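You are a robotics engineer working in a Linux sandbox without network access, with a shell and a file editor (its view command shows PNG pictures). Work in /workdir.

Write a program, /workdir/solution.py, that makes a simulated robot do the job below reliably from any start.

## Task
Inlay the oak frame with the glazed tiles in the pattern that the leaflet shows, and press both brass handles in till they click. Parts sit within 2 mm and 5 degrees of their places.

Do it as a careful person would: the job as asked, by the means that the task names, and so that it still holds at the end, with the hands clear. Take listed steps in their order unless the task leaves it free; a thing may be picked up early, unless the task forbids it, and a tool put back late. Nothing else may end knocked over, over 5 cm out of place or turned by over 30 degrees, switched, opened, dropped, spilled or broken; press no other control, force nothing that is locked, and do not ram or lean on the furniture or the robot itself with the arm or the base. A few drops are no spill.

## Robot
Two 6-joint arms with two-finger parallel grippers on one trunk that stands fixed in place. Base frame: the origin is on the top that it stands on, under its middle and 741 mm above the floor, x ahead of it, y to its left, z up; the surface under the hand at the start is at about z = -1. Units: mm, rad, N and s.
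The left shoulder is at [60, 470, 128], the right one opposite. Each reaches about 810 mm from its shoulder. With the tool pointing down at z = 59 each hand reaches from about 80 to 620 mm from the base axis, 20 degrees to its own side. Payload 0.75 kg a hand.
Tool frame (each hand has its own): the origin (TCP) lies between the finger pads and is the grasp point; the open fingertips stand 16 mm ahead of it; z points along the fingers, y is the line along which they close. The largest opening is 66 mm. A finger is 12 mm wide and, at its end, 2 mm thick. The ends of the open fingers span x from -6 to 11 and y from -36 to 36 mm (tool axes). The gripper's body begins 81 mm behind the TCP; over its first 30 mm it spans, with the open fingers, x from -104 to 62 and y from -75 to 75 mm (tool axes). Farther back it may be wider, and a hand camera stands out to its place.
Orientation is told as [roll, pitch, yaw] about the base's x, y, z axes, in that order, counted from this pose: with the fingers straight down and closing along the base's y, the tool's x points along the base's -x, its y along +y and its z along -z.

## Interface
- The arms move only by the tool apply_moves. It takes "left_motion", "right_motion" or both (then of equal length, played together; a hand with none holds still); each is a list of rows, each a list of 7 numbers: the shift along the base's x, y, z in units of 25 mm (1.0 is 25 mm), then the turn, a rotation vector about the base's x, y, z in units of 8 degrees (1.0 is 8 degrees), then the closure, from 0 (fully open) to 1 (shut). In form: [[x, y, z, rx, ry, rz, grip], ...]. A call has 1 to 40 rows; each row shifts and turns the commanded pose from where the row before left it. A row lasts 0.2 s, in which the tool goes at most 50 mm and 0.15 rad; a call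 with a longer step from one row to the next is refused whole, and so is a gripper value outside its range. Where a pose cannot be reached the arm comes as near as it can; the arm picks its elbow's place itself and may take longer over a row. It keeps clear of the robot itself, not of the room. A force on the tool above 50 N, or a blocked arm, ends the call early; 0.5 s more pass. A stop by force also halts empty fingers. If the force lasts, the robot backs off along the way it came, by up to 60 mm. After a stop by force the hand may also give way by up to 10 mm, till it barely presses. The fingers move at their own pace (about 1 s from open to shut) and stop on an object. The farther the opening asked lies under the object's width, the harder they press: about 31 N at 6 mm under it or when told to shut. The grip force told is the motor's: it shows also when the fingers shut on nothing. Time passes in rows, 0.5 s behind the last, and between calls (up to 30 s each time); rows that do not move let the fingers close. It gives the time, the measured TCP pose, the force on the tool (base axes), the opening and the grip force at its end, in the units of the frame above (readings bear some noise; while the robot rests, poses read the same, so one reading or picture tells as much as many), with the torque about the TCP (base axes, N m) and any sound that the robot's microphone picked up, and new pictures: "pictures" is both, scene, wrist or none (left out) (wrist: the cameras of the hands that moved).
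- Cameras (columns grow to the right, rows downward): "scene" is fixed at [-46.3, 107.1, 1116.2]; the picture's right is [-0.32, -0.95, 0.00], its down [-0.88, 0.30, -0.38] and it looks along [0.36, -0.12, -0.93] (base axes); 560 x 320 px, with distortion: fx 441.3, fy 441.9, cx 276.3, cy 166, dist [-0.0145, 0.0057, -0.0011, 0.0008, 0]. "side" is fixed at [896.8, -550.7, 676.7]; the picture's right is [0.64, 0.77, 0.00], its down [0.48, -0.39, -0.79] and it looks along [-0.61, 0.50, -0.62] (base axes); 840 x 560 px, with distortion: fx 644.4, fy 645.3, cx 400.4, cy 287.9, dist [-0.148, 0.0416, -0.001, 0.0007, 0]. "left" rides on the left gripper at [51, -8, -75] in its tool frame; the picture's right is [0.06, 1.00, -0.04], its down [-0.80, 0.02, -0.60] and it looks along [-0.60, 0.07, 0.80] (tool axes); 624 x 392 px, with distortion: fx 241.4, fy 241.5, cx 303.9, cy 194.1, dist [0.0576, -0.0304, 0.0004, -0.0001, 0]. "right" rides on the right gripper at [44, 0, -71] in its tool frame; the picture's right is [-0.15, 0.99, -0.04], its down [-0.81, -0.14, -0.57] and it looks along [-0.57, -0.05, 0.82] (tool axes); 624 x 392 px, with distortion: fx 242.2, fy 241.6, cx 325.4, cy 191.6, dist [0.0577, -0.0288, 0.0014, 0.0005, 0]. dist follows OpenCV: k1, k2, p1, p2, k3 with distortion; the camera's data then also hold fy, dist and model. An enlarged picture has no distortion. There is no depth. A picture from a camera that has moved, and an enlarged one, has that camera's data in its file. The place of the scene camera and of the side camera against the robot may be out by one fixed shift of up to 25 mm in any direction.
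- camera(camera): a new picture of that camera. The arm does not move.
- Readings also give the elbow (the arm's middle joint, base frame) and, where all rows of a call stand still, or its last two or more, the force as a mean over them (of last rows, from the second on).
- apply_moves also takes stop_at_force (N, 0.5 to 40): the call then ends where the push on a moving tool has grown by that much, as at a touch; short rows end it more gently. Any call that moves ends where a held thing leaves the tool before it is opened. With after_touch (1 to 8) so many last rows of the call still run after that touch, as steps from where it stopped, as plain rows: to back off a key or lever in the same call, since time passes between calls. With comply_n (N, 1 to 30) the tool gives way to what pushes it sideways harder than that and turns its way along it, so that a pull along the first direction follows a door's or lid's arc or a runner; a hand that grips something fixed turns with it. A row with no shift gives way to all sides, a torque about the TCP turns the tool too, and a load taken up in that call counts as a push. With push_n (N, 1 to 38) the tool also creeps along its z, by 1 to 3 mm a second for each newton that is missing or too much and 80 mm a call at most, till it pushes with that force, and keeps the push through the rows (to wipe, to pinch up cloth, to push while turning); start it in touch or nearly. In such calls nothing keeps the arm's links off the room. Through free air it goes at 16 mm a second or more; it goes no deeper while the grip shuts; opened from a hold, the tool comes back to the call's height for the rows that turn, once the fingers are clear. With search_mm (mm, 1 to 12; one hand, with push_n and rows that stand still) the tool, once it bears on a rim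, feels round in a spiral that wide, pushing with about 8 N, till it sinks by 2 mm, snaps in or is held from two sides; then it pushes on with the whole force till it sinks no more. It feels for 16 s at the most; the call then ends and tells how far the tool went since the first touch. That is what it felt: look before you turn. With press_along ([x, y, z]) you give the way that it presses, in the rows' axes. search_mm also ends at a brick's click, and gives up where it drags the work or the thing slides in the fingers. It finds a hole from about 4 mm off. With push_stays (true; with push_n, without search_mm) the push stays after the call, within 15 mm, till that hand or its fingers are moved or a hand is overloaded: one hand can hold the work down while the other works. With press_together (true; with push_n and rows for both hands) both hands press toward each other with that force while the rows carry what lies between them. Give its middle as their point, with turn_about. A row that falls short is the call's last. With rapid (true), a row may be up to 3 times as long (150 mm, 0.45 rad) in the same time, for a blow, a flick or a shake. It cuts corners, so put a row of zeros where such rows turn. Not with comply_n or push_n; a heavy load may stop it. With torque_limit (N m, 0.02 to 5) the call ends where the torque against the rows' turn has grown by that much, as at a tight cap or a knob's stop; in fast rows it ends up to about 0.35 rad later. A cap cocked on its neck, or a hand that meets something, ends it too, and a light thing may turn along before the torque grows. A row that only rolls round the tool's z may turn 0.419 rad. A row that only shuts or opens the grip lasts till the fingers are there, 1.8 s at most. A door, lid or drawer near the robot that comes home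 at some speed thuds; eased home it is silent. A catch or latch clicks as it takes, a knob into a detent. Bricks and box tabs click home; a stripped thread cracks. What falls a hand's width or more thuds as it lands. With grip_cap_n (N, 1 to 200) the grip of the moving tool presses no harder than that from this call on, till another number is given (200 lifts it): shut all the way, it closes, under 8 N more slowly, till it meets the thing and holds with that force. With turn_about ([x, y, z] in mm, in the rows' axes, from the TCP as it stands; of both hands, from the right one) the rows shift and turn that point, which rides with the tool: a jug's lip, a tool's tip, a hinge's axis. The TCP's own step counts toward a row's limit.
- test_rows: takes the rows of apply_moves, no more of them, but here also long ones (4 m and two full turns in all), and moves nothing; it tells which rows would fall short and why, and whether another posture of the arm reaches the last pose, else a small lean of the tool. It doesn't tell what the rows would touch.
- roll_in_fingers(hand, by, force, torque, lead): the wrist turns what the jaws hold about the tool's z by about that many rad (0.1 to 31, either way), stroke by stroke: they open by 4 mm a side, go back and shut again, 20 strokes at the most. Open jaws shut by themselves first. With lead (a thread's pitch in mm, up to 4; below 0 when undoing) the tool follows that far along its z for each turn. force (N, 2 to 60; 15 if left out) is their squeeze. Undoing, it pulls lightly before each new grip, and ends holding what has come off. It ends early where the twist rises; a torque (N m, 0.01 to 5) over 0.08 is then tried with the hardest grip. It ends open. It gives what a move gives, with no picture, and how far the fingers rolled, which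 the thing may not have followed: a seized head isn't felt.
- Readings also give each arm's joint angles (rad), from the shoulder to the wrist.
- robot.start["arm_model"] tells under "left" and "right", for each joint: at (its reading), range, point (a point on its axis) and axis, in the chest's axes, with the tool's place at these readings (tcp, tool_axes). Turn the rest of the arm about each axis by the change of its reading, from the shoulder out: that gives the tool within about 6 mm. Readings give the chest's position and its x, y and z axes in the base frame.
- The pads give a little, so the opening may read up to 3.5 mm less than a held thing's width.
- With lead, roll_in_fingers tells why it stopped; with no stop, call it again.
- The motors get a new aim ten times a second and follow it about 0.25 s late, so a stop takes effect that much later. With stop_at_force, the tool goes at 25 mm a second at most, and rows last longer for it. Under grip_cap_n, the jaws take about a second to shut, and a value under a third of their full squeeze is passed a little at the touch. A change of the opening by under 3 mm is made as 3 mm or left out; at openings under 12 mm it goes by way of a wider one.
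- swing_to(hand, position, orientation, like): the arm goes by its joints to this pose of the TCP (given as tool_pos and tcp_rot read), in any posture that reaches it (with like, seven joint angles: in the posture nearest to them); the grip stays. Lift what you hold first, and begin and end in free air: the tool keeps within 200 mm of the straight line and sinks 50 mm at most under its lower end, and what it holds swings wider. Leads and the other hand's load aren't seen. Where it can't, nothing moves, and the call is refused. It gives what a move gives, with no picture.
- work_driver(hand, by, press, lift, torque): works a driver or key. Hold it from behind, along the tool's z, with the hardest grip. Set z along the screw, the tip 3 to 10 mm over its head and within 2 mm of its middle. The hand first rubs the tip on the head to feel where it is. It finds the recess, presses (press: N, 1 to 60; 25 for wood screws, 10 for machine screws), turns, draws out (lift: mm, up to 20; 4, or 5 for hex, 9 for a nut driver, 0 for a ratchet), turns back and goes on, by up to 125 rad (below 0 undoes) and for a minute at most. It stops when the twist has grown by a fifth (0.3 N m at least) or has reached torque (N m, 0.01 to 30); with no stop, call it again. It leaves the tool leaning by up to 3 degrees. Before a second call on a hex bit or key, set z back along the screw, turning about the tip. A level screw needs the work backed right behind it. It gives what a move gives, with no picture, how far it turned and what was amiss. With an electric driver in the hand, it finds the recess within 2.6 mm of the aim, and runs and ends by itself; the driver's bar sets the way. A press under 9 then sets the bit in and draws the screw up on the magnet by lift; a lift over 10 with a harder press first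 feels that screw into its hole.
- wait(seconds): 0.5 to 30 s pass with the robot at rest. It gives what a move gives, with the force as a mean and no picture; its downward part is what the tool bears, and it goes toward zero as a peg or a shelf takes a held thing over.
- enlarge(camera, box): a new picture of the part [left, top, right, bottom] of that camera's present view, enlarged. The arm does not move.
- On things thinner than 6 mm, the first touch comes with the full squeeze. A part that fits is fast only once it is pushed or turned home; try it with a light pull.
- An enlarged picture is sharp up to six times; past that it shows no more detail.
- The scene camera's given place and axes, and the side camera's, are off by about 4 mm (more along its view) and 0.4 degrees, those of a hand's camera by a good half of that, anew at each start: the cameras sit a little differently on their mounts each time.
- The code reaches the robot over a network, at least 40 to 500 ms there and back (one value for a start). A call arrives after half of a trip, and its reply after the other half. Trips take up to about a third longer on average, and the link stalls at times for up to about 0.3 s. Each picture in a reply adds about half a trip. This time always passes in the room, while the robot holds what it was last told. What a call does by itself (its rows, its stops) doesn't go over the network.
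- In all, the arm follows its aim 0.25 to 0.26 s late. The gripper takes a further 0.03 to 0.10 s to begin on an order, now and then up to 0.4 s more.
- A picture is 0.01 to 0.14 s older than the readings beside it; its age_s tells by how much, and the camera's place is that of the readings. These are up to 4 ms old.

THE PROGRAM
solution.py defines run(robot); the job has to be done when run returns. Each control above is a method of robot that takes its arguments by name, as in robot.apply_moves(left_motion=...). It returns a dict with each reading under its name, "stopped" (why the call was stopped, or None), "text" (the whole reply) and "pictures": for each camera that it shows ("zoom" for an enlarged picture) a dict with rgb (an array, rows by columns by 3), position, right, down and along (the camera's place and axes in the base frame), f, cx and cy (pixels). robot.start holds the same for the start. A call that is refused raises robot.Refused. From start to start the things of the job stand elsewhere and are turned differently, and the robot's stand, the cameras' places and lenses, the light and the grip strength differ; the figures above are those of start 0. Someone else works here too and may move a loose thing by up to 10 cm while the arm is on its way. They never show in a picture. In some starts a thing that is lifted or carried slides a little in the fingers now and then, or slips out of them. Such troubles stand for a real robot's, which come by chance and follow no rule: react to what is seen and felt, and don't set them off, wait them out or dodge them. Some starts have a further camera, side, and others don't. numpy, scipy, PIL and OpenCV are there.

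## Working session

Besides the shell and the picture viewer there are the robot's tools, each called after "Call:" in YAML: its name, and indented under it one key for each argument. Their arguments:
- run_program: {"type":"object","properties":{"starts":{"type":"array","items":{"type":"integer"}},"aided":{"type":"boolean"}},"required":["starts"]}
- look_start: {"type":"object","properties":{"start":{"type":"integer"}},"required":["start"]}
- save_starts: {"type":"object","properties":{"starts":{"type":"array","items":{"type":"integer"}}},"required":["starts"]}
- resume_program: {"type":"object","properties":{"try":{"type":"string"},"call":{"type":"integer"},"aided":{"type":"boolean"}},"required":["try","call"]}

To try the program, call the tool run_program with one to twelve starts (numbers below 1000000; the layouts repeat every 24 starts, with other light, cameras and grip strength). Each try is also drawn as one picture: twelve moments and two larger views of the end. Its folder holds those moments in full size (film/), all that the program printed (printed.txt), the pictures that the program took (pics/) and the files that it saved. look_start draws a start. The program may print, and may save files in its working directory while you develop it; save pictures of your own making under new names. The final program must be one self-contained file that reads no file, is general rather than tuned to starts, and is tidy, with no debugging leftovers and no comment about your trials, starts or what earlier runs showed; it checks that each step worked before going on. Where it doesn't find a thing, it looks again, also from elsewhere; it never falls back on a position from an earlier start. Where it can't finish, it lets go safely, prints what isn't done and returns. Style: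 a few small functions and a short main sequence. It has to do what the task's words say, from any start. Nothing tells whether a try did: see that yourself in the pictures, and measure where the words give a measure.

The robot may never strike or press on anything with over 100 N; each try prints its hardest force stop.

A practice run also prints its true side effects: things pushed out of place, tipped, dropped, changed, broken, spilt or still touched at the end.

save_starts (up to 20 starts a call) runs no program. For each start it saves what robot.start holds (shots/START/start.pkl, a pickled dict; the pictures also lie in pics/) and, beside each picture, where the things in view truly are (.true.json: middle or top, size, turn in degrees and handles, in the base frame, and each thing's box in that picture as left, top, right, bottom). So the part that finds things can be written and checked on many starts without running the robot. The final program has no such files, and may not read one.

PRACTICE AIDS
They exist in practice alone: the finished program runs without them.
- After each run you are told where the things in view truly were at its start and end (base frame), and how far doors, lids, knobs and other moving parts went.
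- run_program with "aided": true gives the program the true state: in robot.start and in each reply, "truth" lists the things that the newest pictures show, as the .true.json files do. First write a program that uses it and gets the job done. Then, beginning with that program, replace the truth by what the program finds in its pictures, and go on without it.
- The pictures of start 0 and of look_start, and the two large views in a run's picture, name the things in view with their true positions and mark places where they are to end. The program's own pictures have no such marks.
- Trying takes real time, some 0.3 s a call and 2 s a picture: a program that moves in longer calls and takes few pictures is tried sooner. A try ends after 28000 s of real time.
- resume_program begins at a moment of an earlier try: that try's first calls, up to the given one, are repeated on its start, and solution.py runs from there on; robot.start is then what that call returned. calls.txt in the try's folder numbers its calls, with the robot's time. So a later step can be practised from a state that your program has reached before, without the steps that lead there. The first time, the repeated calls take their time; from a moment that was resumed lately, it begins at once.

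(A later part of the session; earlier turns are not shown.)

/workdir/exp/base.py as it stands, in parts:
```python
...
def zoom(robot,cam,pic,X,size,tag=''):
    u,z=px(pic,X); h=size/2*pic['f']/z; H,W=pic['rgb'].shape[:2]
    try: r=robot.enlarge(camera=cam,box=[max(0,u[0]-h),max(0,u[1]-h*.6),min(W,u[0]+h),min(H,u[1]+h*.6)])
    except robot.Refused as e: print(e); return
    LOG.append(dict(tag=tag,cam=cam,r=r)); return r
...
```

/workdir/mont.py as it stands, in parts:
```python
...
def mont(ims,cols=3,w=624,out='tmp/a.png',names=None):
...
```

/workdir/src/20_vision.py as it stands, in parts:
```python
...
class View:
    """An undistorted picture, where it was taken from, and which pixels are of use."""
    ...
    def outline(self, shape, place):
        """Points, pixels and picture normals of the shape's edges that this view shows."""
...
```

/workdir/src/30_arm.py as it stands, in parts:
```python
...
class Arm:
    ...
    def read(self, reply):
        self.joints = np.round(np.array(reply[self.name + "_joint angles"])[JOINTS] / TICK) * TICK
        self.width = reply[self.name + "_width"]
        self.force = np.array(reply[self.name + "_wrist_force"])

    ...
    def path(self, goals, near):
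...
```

```bash
cd /workdir && cat build.py && cat mont.py && for f in src/*.py; do echo "#### $f"; cat $f; done
```

```text
import sys,glob,re
mode=sys.argv[1]
parts=[open(f).read().strip('\n') for f in sorted(glob.glob('/workdir/src/*.py'))]
s='\n\n\n'.join(parts)+'\n'
if mode=='final':
    s=''.join(l for l in s.splitlines(True) if '#DEV' not in l)
else:
    for f in sys.argv[2:]: s+='\n\n'+open(f).read()
    s+='\n\n'+open('/workdir/exp/recorder.py').read()
open('/workdir/tmp/lib.py' if mode=='lib' else '/workdir/solution.py','w').write(s)
import sys,cv2,numpy as np,os
def mont(ims,cols=3,w=624,out='tmp/a.png',names=None):
    L=[]
    for k,i in enumerate(ims):
        i=cv2.resize(i,(w,int(round(i.shape[0]*w/i.shape[1]))),interpolation=cv2.INTER_AREA) if i.shape[1]!=w else i.copy()
        if names: cv2.putText(i,str(names[k]),(4,14),0,0.45,(255,255,0),1)
        L.append(i)
    h=max(i.shape[0] for i in L); rows=(len(L)+cols-1)//cols
    o=np.zeros((rows*h,cols*w,3),np.uint8)
    for k,i in enumerate(L): o[k//cols*h:k//cols*h+i.shape[0],k%cols*w:k%cols*w+w]=i
    cv2.imwrite(out,o)
if __name__=='__main__':
    fs=sys.argv[3:]; mont([cv2.imread(f) for f in fs],int(sys.argv[1]),int(sys.argv[2]),names=[os.path.basename(f)[:-4] for f in fs])
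#### src/00_head.py
"""Inlay the oak frame with the glazed tiles and press both brass handles in.

Lengths are in mm, angles in rad, poses are 4 x 4 matrices in the base frame.
"""
from itertools import product

import cv2
import numpy as np
from scipy.optimize import least_squares
from scipy.spatial.transform import Rotation

X, Y, Z = np.eye(3)
DEG = np.pi / 180
inv, norm = np.linalg.inv, np.linalg.norm


class Trouble(Exception):
    """A step did not work out."""


# ---------------------------------------------------------------- poses

def pose(shift=(0, 0, 0), turn=(0, 0, 0)):
    """Pose from a shift and a rotation vector."""
    result = np.eye(4)
    result[:3, :3] = cv2.Rodrigues(np.array(turn, float))[0]
    result[:3, 3] = shift
    return result


def turned(turn):
    return pose(turn=turn)


def carry(by, points):
    return np.asarray(points, float) @ by[:3, :3].T + by[:3, 3]


def moved(start, change):
    """The pose shifted by change[:3] and turned about its own origin by change[3:]."""
    result = turned(change[3:]) @ start
    result[:3, 3] = start[:3, 3] + change[:3]
    return result


def between(start, end):
    """The change, as `moved` takes it, that leads from one pose to the other."""
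    turn = Rotation.from_matrix(end[:3, :3] @ start[:3, :3].T).as_rotvec()
    return np.concatenate([end[:3, 3] - start[:3, 3], turn])


def raised(start, height):
    return pose(height * Z) @ start


def heading(vector):
    return np.arctan2(vector[1], vector[0])


def unit(vectors):
    return vectors / np.maximum(norm(vectors, axis=-1, keepdims=True), 1e-9)


def grid(*axes):
    return np.array(list(product(*axes)), float)


DOWN = turned(np.pi * Y)
#### src/10_shapes.py
# ---------------------------------------------------------------- the kit's shapes

PITCH = 76.0                            # diagonal of a square pocket
INNER, OUTER = (113.1, 75.1), (146.9, 88.9)     # half sizes of the frame's rim
RIM, BOARD, MAT = 8.8, 10.0, 12.0       # rim over floor, floor over mat, mat over table
HOLE = (133.0, 35.0)
THICK = 13.0                            # of a tile
RIB=(1.0,2.3,4.0)

def line(start, end, spacing=3.0, margin=2.0):
    """Samples of a straight edge: rows of point and direction."""
    start, end = np.array(start, float), np.array(end, float)
    length, way = norm(end - start), unit(end - start)
    steps = np.linspace(margin, length - margin, max(2, int(length / spacing)))
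    return np.c_[start + np.outer(steps, way), np.tile(way, (len(steps), 1))]


def ring(centre, radius, count=16):
    """Samples of a level circle."""
    angles = np.linspace(0, 2 * np.pi, count, endpoint=False)
    spokes = np.c_[np.cos(angles), np.sin(angles), 0 * angles]
    return np.c_[centre + radius * spokes, np.cross(Z, spokes)]


def sides(outline):
    """Start, end and outward normal of each side of an anticlockwise outline."""
    points = np.c_[outline, np.zeros(len(outline))]
    return [(a, b, np.cross(unit(b - a), Z)) for a, b in zip(points, np.roll(points, -1, 0))]


def rectangle(half):
    return np.array([(1, 1), (-1, 1), (-1, -1), (1, -1)]) * np.array(half, float)


class FrameShape:
    """The frame; its origin is the middle of its floor, x runs along its length."""
    corners = grid((-OUTER[0], OUTER[0]), (-OUTER[1], OUTER[1]), (-BOARD, RIM))

    def edges(self, eye):
        upper = [ring((x, y, RIM), 3.35) for x, y in rectangle(HOLE)]
        lower = []
        for a, b, out in sides(rectangle(OUTER)):
            upper.append(line(a + RIM * Z, b + RIM * Z))
        for a, b, out in sides(rectangle(INNER)):
            upper.append(line(a + RIM * Z, b + RIM * Z))
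        for centre in grid((-1, 0, 1), (-0.5, 0.5)):
            for a, b, out in sides(PITCH * (centre + [(0.5, 0), (0, 0.5), (-0.5, 0), (0, -0.5)])):
                slant = (eye - a) @ out / eye[2]
                profile = np.array([(-RIB[0], 0), (-RIB[0], RIB[1]), (0, RIB[2]), (RIB[0], RIB[1]), (RIB[0], 0)])
                across = profile @ (1, -slant)
                for side, height in profile[[across.argmin(), across.argmax()]]:
                    lower.append(line(a, b, 5, 6) + np.r_[side * out + height * Z, 0, 0, 0])
        lower = np.vstack(lower)
        sight = eye - lower[:, :3]
        at_rim = lower[:, :2] + sight[:, :2] * (RIM - lower[:, 2:3]) / sight[:, 2:]
        return np.vstack(upper + [lower[(abs(at_rim) + 1 < INNER).all(1)]])
#### src/20_vision.py
# ---------------------------------------------------------------- fitting shapes to pictures

WAYS = 12       # edge directions told apart in the rough search


def camera_pose(picture):
    axes = np.array([picture["right"], picture["down"], picture["along"]]).T
    return pose(picture["position"], Rotation.from_matrix(axes).as_rotvec())


class View:
    """An undistorted picture, where it was taken from, and which pixels are of use."""

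    def __init__(self, picture, camera):
        self.rgb, self.camera = picture["rgb"], camera
        self.f, self.centre = picture["f"], np.array([picture["cx"], picture["cy"]])
        self.size = np.array(self.rgb.shape[1::-1])
        logs = np.log(cv2.GaussianBlur(self.rgb.astype(np.float32), (0, 0), 0.8) + 15)
        self.tones = logs - 0.45 * logs.mean(2, keepdims=True)      # colour counts more than shade
        self.clear = np.zeros(self.rgb.shape[:2], np.uint8)
        self.clear[3:-3, 3:-3] = 1

    def pixels(self, points):
        local = carry(inv(self.camera), points)
        return self.centre + self.f * local[..., :2] / np.maximum(local[..., 2:], 1)

    def ground(self, pixels, height):
        """Where the pixels' rays meet the level plane at this height."""
        flat = (np.atleast_2d(pixels) - self.centre) / self.f
        rays = np.c_[flat, np.ones(len(flat))] @ self.camera[:3, :3].T
        eye = self.camera[:3, 3]
        return eye + rays * (height - eye[2]) / np.minimum(rays[:, 2:], -1e-3)

    def cover(self, points):
        """Mask of the points' convex hull."""
        hull = cv2.convexHull(np.clip(self.pixels(points), -9999, 9999).round().astype(np.int32))
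        return cv2.fillConvexPoly(np.zeros_like(self.clear), hull, 1)

    def hide(self, points):
        self.clear = self.clear & ~cv2.dilate(self.cover(points), np.ones((5, 5)))

    def shows(self, pixels):
        columns, rows = np.clip(pixels, 0, self.size - 1).astype(int).T
        return self.clear[rows, columns] > 0

    def outline(self, shape, place):
        """Points, pixels and picture normals of the shape's edges that this view shows."""
        edges = shape.edges(carry(inv(place), self.camera[:3, 3]))
        points = carry(place, edges[:, :3])
        pixels = self.pixels(points)
        along = unit(self.pixels(points + 0.1 * edges[:, 3:] @ place[:3, :3].T) - pixels)
        seen = self.shows(pixels)
        return points[seen], pixels[seen], along[seen, ::-1] * (1, -1)

    def edge_offsets(self, pixels, normals, reach):
        """How far along each normal the picture has an edge; nan where it has none."""
        steps = np.arange(-np.ceil(reach) - 1, np.ceil(reach) + 1.1, 0.5)
        profile = 0
        for aside in range(-2, 3):
            starts = pixels + aside * normals[:, ::-1] * (1, -1)
            spots = (starts[:, None] + steps[:, None] * normals[:, None]).astype(np.float32)
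            profile = profile + cv2.remap(self.tones, spots, None, cv2.INTER_LINEAR,
                                          borderMode=cv2.BORDER_REPLICATE) / 5
        slope = norm(profile[:, 2:] - profile[:, :-2], axis=2)
        before, here, after = slope[:, :-2], slope[:, 1:-1], slope[:, 2:]
        places = steps[2:-2] + 0.25 * (before - after) / np.minimum(before - 2 * here + after, -1e-6)
        worth = (here >= before) * (here > after) * (here > 0.016) * np.sqrt(here)
        worth = worth * np.exp(-(steps[2:-2] / reach) ** 2)
        return np.where(worth.max(1) > 0, places[np.arange(len(worth)), worth.argmax(1)], np.nan)

    def edge_maps(self, shrink):
        """For each edge direction, how near such an edge is, in the picture shrunk so much."""
        tones = cv2.resize(self.tones, None, fx=1 / shrink, fy=1 / shrink, interpolation=cv2.INTER_AREA)
        hidden = cv2.resize(self.clear.astype(np.float32), tones.shape[1::-1], interpolation=cv2.INTER_AREA) < 0.99
        dx, dy = (cv2.Sobel(tones, cv2.CV_32F, *order) / 8 for order in ((1, 0), (0, 1)))
        xx, yy, xy = (dx * dx).sum(2), (dy * dy).sum(2), (dx * dy).sum(2)
        maps = []
        for angle in np.arange(WAYS) * np.pi / WAYS:
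            across = abs(xx * np.cos(angle) ** 2 + yy * np.sin(angle) ** 2 + xy * np.sin(2 * angle))
            strength = np.sqrt(across) - 2 * np.sqrt(abs(xx + yy - across)) - 0.005
            strength = np.tanh(np.maximum(strength, 0) / 0.06).astype(np.float32)
            maps.append(np.where(hidden, 0.2, cv2.GaussianBlur(strength * ~hidden, (0, 0), 1.0)))
        return np.array(maps)


def fit(views, shape, place, reach=8.0, spread=(10.0, 10 * DEG), prior=None):
    """Pull the shape's edges onto the pictures' edges, starting within `reach` pixels.

    `spread` tells how far the pose may be from the prior, in shift and turn or for each of
    the six ways. Gives the pose and the share of the edges that were found.
    """
    prior = place if prior is None else prior
    hold = np.diag(np.repeat(spread, 6 // len(spread)) ** -2.0)
    for reach in [*np.geomspace(reach, 2, 5), 2]:
        slopes, offsets = [np.zeros((0, 6))], [[]]
        for view in views:
            points, pixels, normals = view.outline(shape, place)
            if len(points):
                depth = carry(inv(view.camera), points)[:, 2:]
                pull = np.c_[view.f * normals, -(normals * (pixels - view.centre)).sum(1)]
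                pull = pull / depth @ view.camera[:3, :3].T
                slopes.append(np.c_[pull, np.cross(points - place[:3, 3], pull)])
                offsets.append(view.edge_offsets(pixels, normals, reach))
        slopes, offsets = np.vstack(slopes), np.concatenate(offsets)
        count, found = len(offsets), np.isfinite(offsets)
        if found.sum() < 12:
            return place, 0.0
        slopes, offsets, change = slopes[found], offsets[found], np.zeros(6)
        back = hold @ between(place, prior)
        for scale in np.geomspace(reach, max(0.5, reach / 5), 8):
            weighted = slopes.T / (1 + ((offsets - slopes @ change) / scale) ** 2) / (2 * scale) ** 2
            change = np.linalg.solve(weighted @ slopes + hold, weighted @ offsets + back)
        place = moved(place, change)
    return place, (abs(offsets - slopes @ change) < 1).sum() / count


def search(view, shape, guesses, radius, grain=1.5, count=4):
    """Slide each guessed pose over the picture by up to `radius` mm; gives the best few."""
    depth = carry(inv(view.camera), guesses[0][:3, 3])[2]
    shrink = max(1.0, grain * view.f / depth)
    span = int(radius * view.f / depth / shrink) + 1
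    maps = np.pad(view.edge_maps(shrink), ((0, 0), (span, span + 1), (span, span + 1)), constant_values=0.2)
    windows = np.lib.stride_tricks.sliding_window_view(maps, (2 * span + 1,) * 2, axis=(1, 2))
    results = []
    for guess in guesses:
        _, pixels, normals = view.outline(shape, guess)
        if len(pixels) >= 12:
            ways = np.round(heading(normals.T) * WAYS / np.pi).astype(int) % WAYS
            columns, rows = ((pixels + 0.5) / shrink).astype(int).T
            thin = slice(None, None, 1 + len(ways) // 150)
            scores = windows[ways[thin], rows[thin], columns[thin]].mean(0)
            row, column = np.unravel_index(scores.argmax(), scores.shape)
            slide = np.array([column - span, row - span, 0]) * shrink * depth / view.f
            results.append((scores.max(), pose(view.camera[:3, :3] @ slide) @ guess))
    return [place for _, place in sorted(results, key=lambda result: -result[0])[:count]]


def best_fit(views, shape, guesses, **options):
    fits = [fit(views, shape, guess, **options) for guess in guesses]
    return max(fits, key=lambda result: result[1], default=(None, 0.0))


class Camera:
    """One of the robot's cameras; all its pictures are taken enlarged, so without distortion."""

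    def __init__(self, robot, name):
        self.robot, self.name = robot, name
        self.whole = robot.camera(camera=name)["pictures"][name]

    def look(self, camera, points=None, margin=0.0):
        """A view from the pose `camera` that takes in the points, or else all there is."""
        whole = View(self.whole, camera)
        middle, half = whole.size / 2, whole.size / 2
< truncated lines 313-320 >
...src/30_arm.py
# ---------------------------------------------------------------- the arms

JOINTS = [0, 1, 3, 4, 5, 6]             # the readings that belong to real joints
TICK = 2 * np.pi / 4096                 # step of a joint's encoder
OPEN = 66.0
TIP = np.array([2.5, 0, 16])            # middle of the fingertips in the tool frame


def finger(side, width):
    """Corners of a finger in the tool frame."""
    corners = np.vstack([grid((-5, 10), (-1, 3), [17]), grid((-26, 30), (-1, 28), [-45])])
    return (corners + width / 2 * Y) * (1, side, 1)


class Arm:
    """An arm with its camera. Its poses are true ones, corrected by `zero` and `mount`."""

    def __init__(self, robot, name):
        self.robot, self.name, self.side = robot, name, 1 if name == "left" else -1
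        model, chest = robot.start["arm_model"][name], np.round(robot.start["chest position"])
        self.rest, self.range = np.array(model["at"])[JOINTS], np.array(model["range"])[JOINTS]
        self.axes = unit(np.array(model["axis"])[JOINTS])
        self.pivots = np.array(model["point"])[JOINTS] + chest
        self.tool = pose(model["tcp"] + chest, Rotation.from_matrix(np.array(model["tool_axes"]).T).as_rotvec())
        self.zero = np.zeros(6)         # true joint angles less their readings
        self.lag = np.zeros((2, 6))     # learnt part of the joints' lag, going down and going up
        self.camera = Camera(robot, name)
        self.read(robot.wait(seconds=0.5))
        self.mount = inv(self.pose) @ camera_pose(self.camera.whole)
        self.opening = self.width
        self.aim = None                 # joint angles of the commanded pose, where known

    def read(self, reply):
        self.joints = np.round(np.array(reply[self.name + "_joint angles"])[JOINTS] / TICK) * TICK
        self.width = reply[self.name + "_width"]
        self.force = np.array(reply[self.name + "_wrist_force"])

    def chain(self, joints):
        """Tool pose, joint axes and points on them at these joint angles."""
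        link, axes, pivots = np.eye(4), [], []
        for axis, pivot, angle in zip(self.axes, self.pivots, joints - self.rest):
            axes.append(link[:3, :3] @ axis)
            pivots.append(carry(link, pivot))
            swing = turned(axis * angle)
            swing[:3, 3] = pivot - swing[:3, :3] @ pivot
            link = link @ swing
        return link @ self.tool, np.array(axes), np.array(pivots)

    def pose_at(self, joints):
        return self.chain(joints + self.zero)[0]

    @property
    def pose(self):
        return self.pose_at(self.joints)

    def solve(self, goal, near=None):
        """Joint readings that put the tool at the goal, or None if it is out of reach."""
        joints = near
        if near is None:
            waist = heading(carry(goal, -200 * Z) - self.pivots[0]) * self.axes[0, 2]
            joints = np.array([waist, 0.2, 1.4, 0, 1.5, 0])
            tool, axes, _ = self.chain(joints)
            joints[5] = between(tool, goal)[3:] @ axes[5]
        for _ in range(25):
            tool, axes, pivots = self.chain(joints + self.zero)
            error = between(tool, goal) * (1, 1, 1, 200, 200, 200)
            if abs(error).max() < 0.02:
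                if near is None:
                    joints[5] = (joints[5] + np.pi) % (2 * np.pi) - np.pi
                margin = 0.15 if near is None else 0.04
                inside = (self.range[:, 0] + margin < joints) & (joints < self.range[:, 1] - margin)
                return joints if inside.all() and joints[2] > 0.3 + 2 * margin else None
            slopes = np.c_[np.cross(axes, tool[:3, 3] - pivots), 200 * axes]
            change = np.linalg.solve(slopes @ slopes.T + np.eye(6), slopes @ error)
            joints = joints + change / max(1, abs(change).max() / 0.5)
        return None

    def anchor(self):
        """Make the commanded pose known by commanding the pose that the arm has."""
        self.aim = self.joints - self.sag(self.joints, np.zeros(6))
        tool = self.chain(self.aim)[0]
        angles = Rotation.from_matrix((tool @ DOWN)[:3, :3]).as_euler("xyz")
        self.read(self.robot.swing_to(hand=self.name, position=tool[:3, 3].tolist(), orientation=angles.tolist(),
                                      like=np.insert(self.aim, 2, 0).tolist()))

    def sag(self, joints, way):
        """How far weight and friction keep the joints from their aim as they move this way."""
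        pivots = self.chain(joints)[2]
        outward = np.r_[np.cos(joints[0]), np.sin(joints[0]) * self.axes[0, 2], 0]
        load = (0.0076 * (pivots[2] - pivots[1]) + 0.011 * (pivots[4] - pivots[1])) @ outward
        weight = np.array([0, 3 * load, 6.5, 0, 0, 0]) / 1000 + self.lag.mean(0)
        friction = np.array([2.2, 5 + 1.5 * abs(load), 8, 3.7, 4, 3]) / 1000 + (self.lag[0] - self.lag[1]) / 2
        return weight - way * friction

    def rows(self, aims, start):
        tools = [self.chain(joints)[0] for joints in [start, *aims]]
        closure = float(np.clip(1 - self.opening / OPEN, 0, 1))
        return [(between(a, b) / np.repeat([25, 8 * DEG], 3)).tolist() + [closure] for a, b in zip(tools, tools[1:])]

    def send(self, aims, **options):
        """Command these joint aims one after the other; gives the last reply."""
        for first in range(0, len(aims), 40):
            batch = aims[first:first + 40]
            reply = self.robot.apply_moves(**{self.name + "_motion": self.rows(batch, self.aim)}, **options)
            self.read(reply)
            self.aim = batch[-1]
            if reply["stopped"]:
                self.anchor()
                raise Trouble(f"the {self.name} arm was stopped: {reply['stopped']}")
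        return reply

    def follow(self, path, free=True):
        """Take the joints along the path, each aimed so far ahead that it does move."""
        aims, last, way = [], self.joints, None
        for joints in path:
            way = np.sign(joints - last) * (abs(joints - last) > 3e-4)
            if not aims and len(path) > 1:
                aims.append(last - self.sag(last, 0.6 * way))
            aims.append(joints - self.sag(joints, way))
            last = joints
        far = abs(path[-1] - [self.joints, *path][max(0, len(path) - 2)]) > 0.006
        reply = self.send(self.paced(aims))
        if free:
            miss = np.clip(self.joints - path[-1], -0.008, 0.008)
            self.lag += 0.2 * miss * far * np.array([way < 0, way > 0])
        return reply

    def paced(self, aims):
        """The aims with more put in between where a step would be too long for a row."""
        result = []
        for start, end in zip([self.aim, *aims], aims):
            change = between(self.chain(start)[0], self.chain(end)[0])
            steps = int(max(norm(change[:3]) / 46, norm(change[3:]) / 0.146)) + 1
            result += list(np.linspace(start, end, steps + 1)[1:])
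        return result

    def path(self, goals, near):
        result = []
        for goal in goals:
            near = self.solve(goal, near)
            if near is None:
                raise Trouble(f"out of the {self.name} arm's reach")
            result.append(near)
        return result

    def straight(self, goal, start, stride=25.0):
        """Joint path along a straight line, `stride` mm a row."""
        here = self.pose_at(start)
        change = between(here, goal)
        steps = int(max(norm(change[:3]) / stride, norm(change[3:]) / 0.12)) + 1
        return self.path([moved(here, change * (step + 1) / steps) for step in range(steps)], start)

    def move(self, goal, stride=25.0, free=True):
        return self.follow(self.straight(goal, self.joints, stride), free)

    def route(self, goal, height):
        """Joint path up to `height` at least, across to over the goal and down to it."""
        start, end = (raised(tool, max(0, height - tool[2, 3])) for tool in (self.pose, goal))
        path, last = self.straight(start, self.joints), self.solve(end)
        if last is None:
            raise Trouble(f"out of the {self.name} arm's reach")
        first = path[-1]
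        tools = [self.pose_at(joints) for joints in np.linspace(first, last, 7)]
        swing = 6 * max(norm(between(a, b)[3:]) for a, b in zip(tools, tools[1:]))
        steps = int(max(norm(end[:3, 3] - start[:3, 3]) / 40, swing / 0.135)) + 1
        for share in np.linspace(0, 1, steps + 1)[1:]:
            joints = first + share * (last - first)
            tool = self.pose_at(joints)
            tool[:3, 3] = start[:3, 3] + share * (end[:3, 3] - start[:3, 3])
            outward = tool[:2, 3] - self.pivots[0, :2]
            tool[:2, 3] += unit(outward) * max(0, 230 - norm(outward)) * np.sin(share * np.pi)
            path += self.path([tool], joints)
        return path + (self.straight(goal, last) if end[2, 3] > goal[2, 3] else [])

    def travel(self, goal, height):
        self.follow(self.route(goal, height))

    def settle(self, goal, within=0.6, tries=10):
        """Bring the tool to rest at the goal; the wrist alone takes out the last sideways error."""
        for _ in range(tries):
            tool, axes, pivots = self.chain(self.joints + self.zero)
            error = between(tool, goal)
            level = abs(error[:3] @ tool[:3, 2]) < within + 0.3 and norm(np.cross(error[3:], tool[:3, 2])) < DEG
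            if level and norm(np.cross(error[:3], tool[:3, 2])) < within and abs(error[3:] @ tool[:3, 2]) < within * DEG:
                return True
            if level and abs(self.joints[4]) > 0.5:
                slopes = np.c_[np.cross(axes, tool[:3, 3] - pivots), 20 * axes][3:]
                change = np.r_[0, 0, 0, np.linalg.lstsq(slopes.T, error * np.repeat([1, 20], 3), rcond=None)[0]]
            else:
                change = self.path([goal], self.joints)[0] - self.joints
            self.follow([self.joints + change * (abs(change) > 0.001)], free=False)
        return False

    def grip(self, opening):
        """Open or shut the fingers to this opening and wait till they are there."""
        waits = 1 + int(abs(opening - self.width) / 14)
        self.opening = opening
        return self.send([self.aim] * waits)

    def look(self, points=None, margin=0.0):
        view = self.camera.look(self.pose @ self.mount, points, margin)
        for side in (-1, 1):
            view.hide(carry(self.pose, finger(side, self.width)))
        return view

    def park(self):
        spot = pose((190, self.side * 680, 200), self.side * Z) @ DOWN
        if norm(between(self.pose, spot)[:3]) > 30:
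            self.travel(spot, 150)
#### src/40_calib.py
# ---------------------------------------------------------------- calibration on the frame

FRAME = FrameShape()


def find_frame(scene):
    """The frame's pose as the scene camera sees it from its given place."""
    middle = np.array([330.0, 0, 20])
    view = scene.look(camera_pose(scene.whole), middle + grid((-190, 190), (-290, 290), [0]))
    guesses = [pose(middle + rise * Z, yaw * DEG * Z) for yaw in range(60, 121, 2) for rise in (-20, 20)]
    place, found = best_fit([view], FRAME, search(view, FRAME, guesses, 150, 2), spread=(50, DEG))
    if found < 0.6:
        raise Trouble("the frame was not found")
    view = scene.look(view.camera, carry(place, FRAME.corners), 10)
    return fit([view], FRAME, place, 4, (30, 30, 30, 0.2 * DEG, 0.2 * DEG, DEG),
               pose(place[:3, 3], heading(place[:, 0]) * Z))[0]


def sight_frame(view, frame):
    """The frame's pose in the camera's own axes, where the camera may be some degrees out."""
    maps = view.edge_maps(2)
    turns = Rotation.from_rotvec(grid(np.arange(-9, 9.1, 0.6), np.arange(-9, 9.1, 0.6), np.arange(-9, 9.1, 1.5)) * DEG)
    guesses = []
    for shift in 14 * np.vstack([0 * Z, np.eye(3), -np.eye(3)]):
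        points, _, normals = view.outline(FRAME, pose(shift) @ frame)
        thin = slice(None, None, 1 + len(points) // 150)
        ways = np.round(heading(normals[thin].T) * WAYS / np.pi).astype(int) % WAYS
        local = carry(inv(view.camera), points[thin]) @ turns.inv().as_matrix()
        pixels = (view.centre + view.f * local[..., :2] / local[..., 2:]) / 2
        pixels = np.clip(pixels, 0, view.size // 2 - 1).astype(int)
        best = turns[maps[ways, pixels[..., 1], pixels[..., 0]].sum(1).argmax()]
        guesses.append(view.camera @ turned(best.as_rotvec()) @ inv(view.camera) @ pose(shift) @ frame)
    place, found = best_fit([view], FRAME, guesses, spread=(50, 20 * DEG))
    return inv(view.camera) @ place if found > 0.6 else None


def adjust(arms, mounts, sightings, frame):
    """Fit joint zeros, camera mounts and the frame's pose to the sightings; gives that pose."""
    spread = np.r_[np.tile(np.r_[np.array([1, 1, 1, 3, 3, 3]) * DEG, [2.5] * 3, [0.3 * DEG] * 3], 2), 20, 20, 20, DEG]

    def errors(values):
        for arm, mount, own in zip(arms, mounts, (values * spread)[:24].reshape(2, 12)):
            arm.zero, arm.mount = own[:6], moved(mount, own[6:])
        place = moved(frame, np.insert((values * spread)[24:], 3, (0, 0)))
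        misses = [between(arm.pose_at(joints) @ arm.mount @ seen, place) / np.repeat([0.4, 0.15 * DEG], 3)
                  for arm, joints, seen in sightings]
        return np.concatenate([values, *misses])

    values = least_squares(errors, np.zeros(len(spread)), loss="soft_l1", f_scale=2, max_nfev=25).x
    print('   rms',errors(values)[28:].reshape(-1,6).std(0).round(2),(values*spread)[24:].round(2)) #DEV
    errors(values)
    return moved(frame, np.insert((values * spread)[24:], 3, (0, 0)))


def calibrate(arms, frame):
    """Let both hands view the frame in several postures, to learn where they truly are."""
    mounts, sightings = [arm.mount for arm in arms], []
    rough = frame = pose(frame[:3, 3], heading(frame[:, 0]) * Z)
    for arm in arms:
        # distance, offset to the arm's side, then yaw, pitch and roll in degrees
        for distance, aside, yaw, pitch, roll in [
                (170, 50, 70, -10, 0), (130, 40, 0, 0, 0), (110, 50, -40, 10, 20), (120, 40, 20, 0, 35),
                (110, 30, 90, -30, 0), (70, 60, 100, 5, 0), (110, 60, 130, 0, -25), (70, 70, 180, 0, 0)]:
            target = frame[:3, 3] + arm.side * aside * Y
            tool = pose(target, -arm.side * yaw * DEG * Z) @ turned(np.array([-arm.side * roll, pitch, 0]) * DEG)
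            tool = tool @ DOWN @ pose(-distance * Z)
            if arm.solve(tool) is not None:
                arm.travel(tool, 0)
                seen = sight_frame(arm.look(), frame)
                print(arm.name,distance,yaw,seen is not None,between(arm.pose,tool).round(2)) #DEV
                if seen is not None:
                    sightings.append((arm, arm.joints, seen))
                    frame = adjust(arms, mounts, sightings, rough)
        arm.park()
        if sum(sighting[0] is arm for sighting in sightings) < 4:
            raise Trouble(f"the {arm.name} hand does not see the frame")
    return frame
```

```bash
cd /workdir && cat exp/recorder.py && cat exp/e_geom.py && cat exp/meas.py && ls runs runs/011_start0 runs/011_start0/pics | head -150
```

```text
import pickle, time, traceback, builtins
np.set_printoptions(suppress=True,linewidth=200,precision=2)
REC=[]; KEEP=[]
def print(*a,**k): builtins.print('[%d]'%len(REC),*a,**k)
def keep(tag,view=None,**k):
    KEEP.append(dict(tag=tag,n=getattr(view,'n',None),camera=None if view is None else view.camera,clear=None if view is None else cv2.imencode('.png',view.clear)[1],**k))
_vi=View.__init__
def _init(self,picture,camera): _vi(self,picture,camera); self.n=picture.get('n')
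View.__init__=_init
class Recorder:
    def __init__(s,robot): s._r=robot; s.start=robot.start; s.Refused=robot.Refused; s.nz=0
    def __getattr__(s,name):
        def call(**kw):
            try: r=getattr(s._r,name)(**kw)
            except s.Refused as e: REC.append((name,kw,str(e))); raise
            if 'zoom' in r.get('pictures',{}): r['pictures']['zoom']['n']=s.nz; s.nz+=1
            if r.get('truth'): s.truth=r['truth']
            REC.append((name,kw,{k:({c:{a:b for a,b in p.items() if a!='rgb' or c!='zoom'} for c,p in v.items()} if k=='pictures' else v) for k,v in r.items()}))
            return r
        return call
_run=globals().get('run')
def run(robot):
    t0=time.time(); c0=time.process_time()
    try: _run(Recorder(robot))
    except Exception: print(traceback.format_exc())
    finally:
        pickle.dump((robot.start,REC,KEEP),open('rec.pkl','wb')); print('real',round(time.time()-t0),'cpu',round(time.process_time()-c0)); builtins.print(' '*3200)
def run(robot):
    arms=[Arm(robot,'left'),Arm(robot,'right')]; scene=Camera(robot,'scene')
    for a in arms: a.anchor(); a.park()
    seen=find_frame(scene); print(seen)
    frame=calibrate(arms,seen); print(frame)
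    for a in arms: print(a.zero/DEG,a.mount[:3,3],a.lag*1000)
    keep('cal',frame=frame,arms={a.name:(a.zero,a.mount) for a in arms})
    L,R=arms
    def tour(a,tag,Xc,size,poses):
        for dist,yaw,pitch,roll in poses:
            tool=pose(Xc,yaw*DEG*Z)@turned(np.array([roll,pitch,0])*DEG)@DOWN@pose(-dist*Z)
            if a.solve(tool) is None: continue
            a.travel(tool,0); n=len(REC); ok=a.settle(tool); print(tag,'settle',ok,len(REC)-n,between(a.pose,tool)*[1,1,1,57,57,57])
            keep(tag,a.look([Xc],size),arm=a.name,tool=a.pose,X=Xc)
    P=[(55,0,0,0),(55,-90,-25,0),(55,90,20,0),(55,-150,-20,0),(50,40,-35,0)]
    tour(L,'square',(261,276,20),45,P); tour(L,'large',(340,271,20),40,P); tour(L,'small',(478,390,20),28,P)
    tour(L,'rib',carry(frame,(76,0,0)),45,[(45,-45,-30,0),(45,-135,0,0),(45,-45,28,0),(45,45,10,0),(45,0,-20,0)])
    tour(L,'rib',carry(frame,(125,-55,5)),45,[(45,-45,-30,0),(45,135,-25,0),(45,90,25,0)])
    L.travel(pose((420,250,110),0*Z)@turned(.3*Y)@DOWN,0)
    for w in (66,50,30,10,0,30,66):
        L.grip(w); print(w,L.width)
        keep('finger',L.look(),width=L.width,tool=L.pose); keep('tip',L.look(carry(L.pose,[(0,-w/2,8),(0,w/2,8)]),15),width=L.width,tool=L.pose)
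    L.park()
    R.travel(pose((400,-200,150))@DOWN,0)
    tour(R,'handle',(463,-168,18),55,[(75,0,-5,0),(75,70,-15,0),(75,-70,0,10),(70,0,-35,0),(75,110,-25,0)])
import numpy as np, cv2, pickle, json
from scipy.spatial.transform import Rotation as Ro
from scipy.optimize import least_squares
def rz(a): return Ro.from_euler('z',a).as_matrix()
def rv(v): return Ro.from_rotvec(v).as_matrix()
def lg(R): return Ro.from_matrix(R).as_rotvec()
def pose(R=np.eye(3),p=(0,0,0)):
    T=np.eye(4); T[:3,:3]=R; T[:3,3]=p; return T
def tw(x): return pose(rv(x[3:6]),x[:3])
def ap(T,P): return np.asarray(P)@T[:3,:3].T+T[:3,3]
inv=np.linalg.inv
np.set_printoptions(suppress=True,linewidth=200)
class V:
    def __init__(s,pic):
        s.rgb=pic['rgb']; s.T=pose(Ro.from_matrix(np.array([pic['right'],pic['down'],pic['along']]).T).as_matrix(),pic['position'])
        s.f=np.array([pic['f'],pic.get('fy',pic['f'])]); s.c=np.array([pic['cx'],pic['cy']]); s.k=pic.get('dist')
        s.im=cv2.GaussianBlur(np.log(s.rgb.astype(np.float32)+12),(0,0),0.8)
    def proj(s,C):
        x=C[...,:2]/np.maximum(C[...,2:],1)
        if s.k is not None:
            k=s.k; r2=np.minimum((x*x).sum(-1,keepdims=True),3.0); a,b=x[...,:1],x[...,1:]
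            x=x*(1+k[0]*r2+k[1]*r2*r2)+np.concatenate([2*k[2]*a*b+k[3]*(r2+2*a*a),k[2]*(r2+2*b*b)+2*k[3]*a*b],-1)
        return x*s.f+s.c
    def ray(s,uv):
        uv=np.array(uv,float).reshape(-1,2)
        K=np.array([[s.f[0],0,s.c[0]],[0,s.f[1],s.c[1]],[0,0,1]])
        x=cv2.undistortPoints(uv[:,None],K,None if s.k is None else np.array(s.k))[:,0]
        return np.c_[x,np.ones(len(x))]
    def onz(s,uv,z):
        d=s.ray(uv)@s.T[:3,:3].T; return s.T[:3,3]+d*((z-s.T[2,3])/d[:,2:])
def loadpic(f):
    j=json.load(open(f[:-4]+'.json')); j['rgb']=cv2.imread(f)[...,::-1].copy(); return j
def peaks(v,uv,n,r,thr=0.03):
    o=np.arange(-r-1,r+1.01,0.5); t=np.c_[-n[:,1],n[:,0]]
    acc=0
    for a in(-2,-1,0,1,2):
        g=(uv+a*t)[:,None]+o[None,:,None]*n[:,None]; g=g.astype(np.float32)
        acc=acc+cv2.remap(v.im,g[...,0],g[...,1],cv2.INTER_LINEAR)/5
    d=np.linalg.norm(acc[:,2:]-acc[:,:-2],axis=2); o=o[2:-2]
    pk=(d[:,1:-1]>d[:,2:])&(d[:,1:-1]>=d[:,:-2])&(d[:,1:-1]>thr)
    sc=pk*np.sqrt(d[:,1:-1])*np.exp(-.5*(o/(r*.7))**2); i=sc.argmax(1); k=np.arange(len(i))
    a,b,c=d[k,i],d[k,i+1],d[k,i+2]
    return o[i]+.25*(a-c)/np.minimum(a-2*b+c,-1e-6), sc.max(1)>0
def seg(a,b,n,m=0.08):
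    a,b=np.array(a,float),np.array(b,float); t=np.linspace(m,1-m,n)[:,None]
    return np.c_[a+(b-a)*t,np.tile((b-a)/np.linalg.norm(b-a),(n,1))]
def draw(v,P,s=1):
    im=cv2.resize(v.rgb[...,::-1],None,fx=s,fy=s,interpolation=cv2.INTER_CUBIC)
    for u in P: cv2.circle(im,tuple(int(round(x)) for x in np.clip((u+.5)*s-.5,-9,9999)),1,(255,255,0),-1)
    return im
def bundle(views,model,x0,ranges,prior=None,scale=None):
    """model(x,i)-> (N,6) points+tangents in camera i, visible mask"""
    x=np.array(x0,float)
    for r in ranges:
        obs=[]
        for i,v in enumerate(views):
            E,vis=model(x,i); uv=v.proj(E[:,:3]); t=v.proj(E[:,:3]+.05*E[:,3:6])-uv; t/=np.linalg.norm(t,axis=1)[:,None]+1e-12; n=np.c_[t[:,1],-t[:,0]]
            H,W=v.rgb.shape[:2]; vis=vis&(uv[:,0]>r+3)&(uv[:,1]>r+3)&(uv[:,0]<W-r-4)&(uv[:,1]<H-r-4)&(E[:,2]>20)
            d,ok=peaks(v,np.clip(uv,0,2000),n,r); ok&=vis
            if hasattr(v,'mask'): ok&=v.mask[np.clip(uv[:,1],0,H-1).astype(int),np.clip(uv[:,0],0,W-1).astype(int)]
            obs.append((ok,(uv+d[:,None]*n)[ok],n[ok]))
        def res(x): return np.concatenate([((v.proj(model(x,i)[0][ok,:3])-u)*n).sum(1) for i,(v,(ok,u,n)) in enumerate(zip(views,obs))])
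        e=res(x); I=np.eye(len(x))*1e-4; J=np.array([(res(x+d)-e)/1e-4 for d in I]).T
        pe=prior(x); PJ=np.array([(prior(x+d)-pe)/1e-4 for d in I]).T; dx=np.zeros(len(x))
        for it in range(15):
            w=1/(1+((e+J@dx)/max(.4,r/5,r*.7**it))**2)
            dx=-np.linalg.solve((J.T*w)@J+PJ.T@PJ+1e-6*np.eye(len(x)),(J.T*w)@e+PJ.T@pe)
        x=x+dx
    print('n',len(e),'med',np.median(abs(e+J@dx)))
    return x,obs
def tf(T,E): return np.c_[ap(T,E[:,:3]),E[:,3:6]@T[:3,:3].T]
runs:
003_start1
004_start0
005_start0
006_start0
007_start12
008_start0
008_start20
009_start0
011_start0

runs/011_start0:
calls.txt
film
film.png
pics
printed.txt
rec.pkl
solution.py

runs/011_start0/pics:
000_left.json
000_left.png
000_right.json
000_right.png
000_scene.json
000_scene.png
000_side.json
000_side.png
001_left.json
001_left.png
003_right.json
003_right.png
005_scene.json
005_scene.png
011_zoom.json
011_zoom.png
012_zoom.json
012_zoom.png
015_zoom.json
015_zoom.png
017_zoom.json
017_zoom.png
020_zoom.json
020_zoom.png
022_zoom.json
022_zoom.png
025_zoom.json
025_zoom.png
027_zoom.json
027_zoom.png
030_zoom.json
030_zoom.png
032_zoom.json
032_zoom.png
037_zoom.json
037_zoom.png
039_zoom.json
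039_zoom.png
042_zoom.json
042_zoom.png
044_zoom.json
044_zoom.png
047_zoom.json
047_zoom.png
049_zoom.json
049_zoom.png
052_zoom.json
052_zoom.png
054_zoom.json
054_zoom.png
061_zoom.json
061_zoom.png
066_zoom.json
066_zoom.png
070_zoom.json
070_zoom.png
075_zoom.json
075_zoom.png
079_zoom.json
079_zoom.png
084_zoom.json
084_zoom.png
089_zoom.json
089_zoom.png
103_zoom.json
103_zoom.png
110_zoom.json
110_zoom.png
123_zoom.json
123_zoom.png
128_zoom.json
128_zoom.png
132_zoom.json
132_zoom.png
138_zoom.json
138_zoom.png
151_zoom.json
151_zoom.png
156_zoom.json
156_zoom.png
163_zoom.json
163_zoom.png
176_zoom.json
176_zoom.png
184_zoom.json
184_zoom.png
189_zoom.json
189_zoom.png
194_zoom.json
194_zoom.png
200_zoom.json
200_zoom.png
206_zoom.json
206_zoom.png
209_zoom.json
209_zoom.png
210_zoom.json
210_zoom.png
212_zoom.json
212_zoom.png
213_zoom.json
213_zoom.png
215_zoom.json
215_zoom.png
216_zoom.json
216_zoom.png
218_zoom.json
218_zoom.png
219_zoom.json
219_zoom.png
221_zoom.json
221_zoom.png
222_zoom.json
222_zoom.png
224_zoom.json
224_zoom.png
225_zoom.json
225_zoom.png
228_zoom.json
228_zoom.png
229_zoom.json
229_zoom.png
234_zoom.json
234_zoom.png
237_zoom.json
237_zoom.png
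244_zoom.json
244_zoom.png
249_zoom.json
```

```bash
cd /workdir && tail -12 src/20_vision.py; cat > dev.py <<'E'
import os,sys,glob,json,pickle,cv2,numpy as np
os.system('cd /workdir && python3 build.py lib')
exec(open('/workdir/tmp/lib.py').read())
print=builtins.print
from mont import mont
def load(run):
    d=glob.glob('/workdir/runs/%s*'%run)[0]
    start,rec,keep=pickle.load(open(d+'/rec.pkl','rb'))
    zs=sorted(glob.glob(d+'/pics/*zoom.png'),key=lambda f:int(os.path.basename(f).split('_')[0]))
    metas=[r[2]['pictures']['zoom'] for r in rec if isinstance(r[2],dict) and 'zoom' in r[2].get('pictures',{})]
    def view(k):
        m=dict(metas[k['n']]); m['rgb']=cv2.imread(zs[k['n']])[...,::-1].copy() if k.get('jpg') is None else cv2.imdecode(k['jpg'],1)
        v=View(m,k['camera']); v.clear=cv2.imdecode(k['clear'],0); return v
    return start,rec,keep,view
def draw(v,items=(),s=1,col=(255,255,0)):
    im=cv2.resize(v.rgb[...,::-1],None,fx=s,fy=s,interpolation=cv2.INTER_CUBIC)
    for shape,place in items:
        for u in v.outline(shape,place)[1]: cv2.circle(im,tuple(int(round(x)) for x in (u+.5)*s-.5),1,col,-1)
    return im
def p6(T): return np.r_[T[:3,3],Rotation.from_matrix(T[:3,:3]).as_euler('xyz',degrees=True)].round(1)
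E
python3 -c "
from dev import *
s,rec,K,view=load('011')
ks=[k for k in K if k['tag'] in('square','large','small')]
print([(k['tag'],view(k).size,round(view(k).f)) for k in ks])
mont([draw(view(k)) for k in ks if k['tag']!='large'],3,520)
"
```

```text
    def look(self, camera, points=None, margin=0.0):
        """A view from the pose `camera` that takes in the points, or else all there is."""
        whole = View(self.whole, camera)
        middle, half = whole.size / 2, whole.size / 2
        if points is not None:
            around = np.reshape(points, (-1, 1, 3)) + margin * np.vstack([np.eye(3), -np.eye(3)])
            pixels = np.clip(whole.pixels(around.reshape(-1, 3)), 0, whole.size)
            half = half * np.clip((np.ptp(pixels, axis=0) / whole.size).max(), 1 / 6, 1)
            middle = np.clip((pixels.min(0) + pixels.max(0)) / 2, half, whole.size - half)
        box = np.r_[middle - half, middle + half].round().tolist()
        return View(self.robot.enlarge(camera=self.name, box=box)["pictures"]["zoom"], camera)
[('square', array([624, 388]), 583), ('square', array([624, 388]), 608), ('square', array([624, 388]), 556), ('square', array([624, 388]), 681), ('square', array([624, 388]), 646), ('large', array([624, 388]), 654), ('large', array([624, 388]), 706), ('large', array([624, 388]), 632), ('large', array([624, 388]), 799), ('large', array([624, 388]), 730), ('small', array([624, 388]), 953), ('small', array([624, 388]), 1092), ('small', array([624, 388]), 898), ('small', array([624, 388]), 1201), ('small', array([624, 388]), 1042)]
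```

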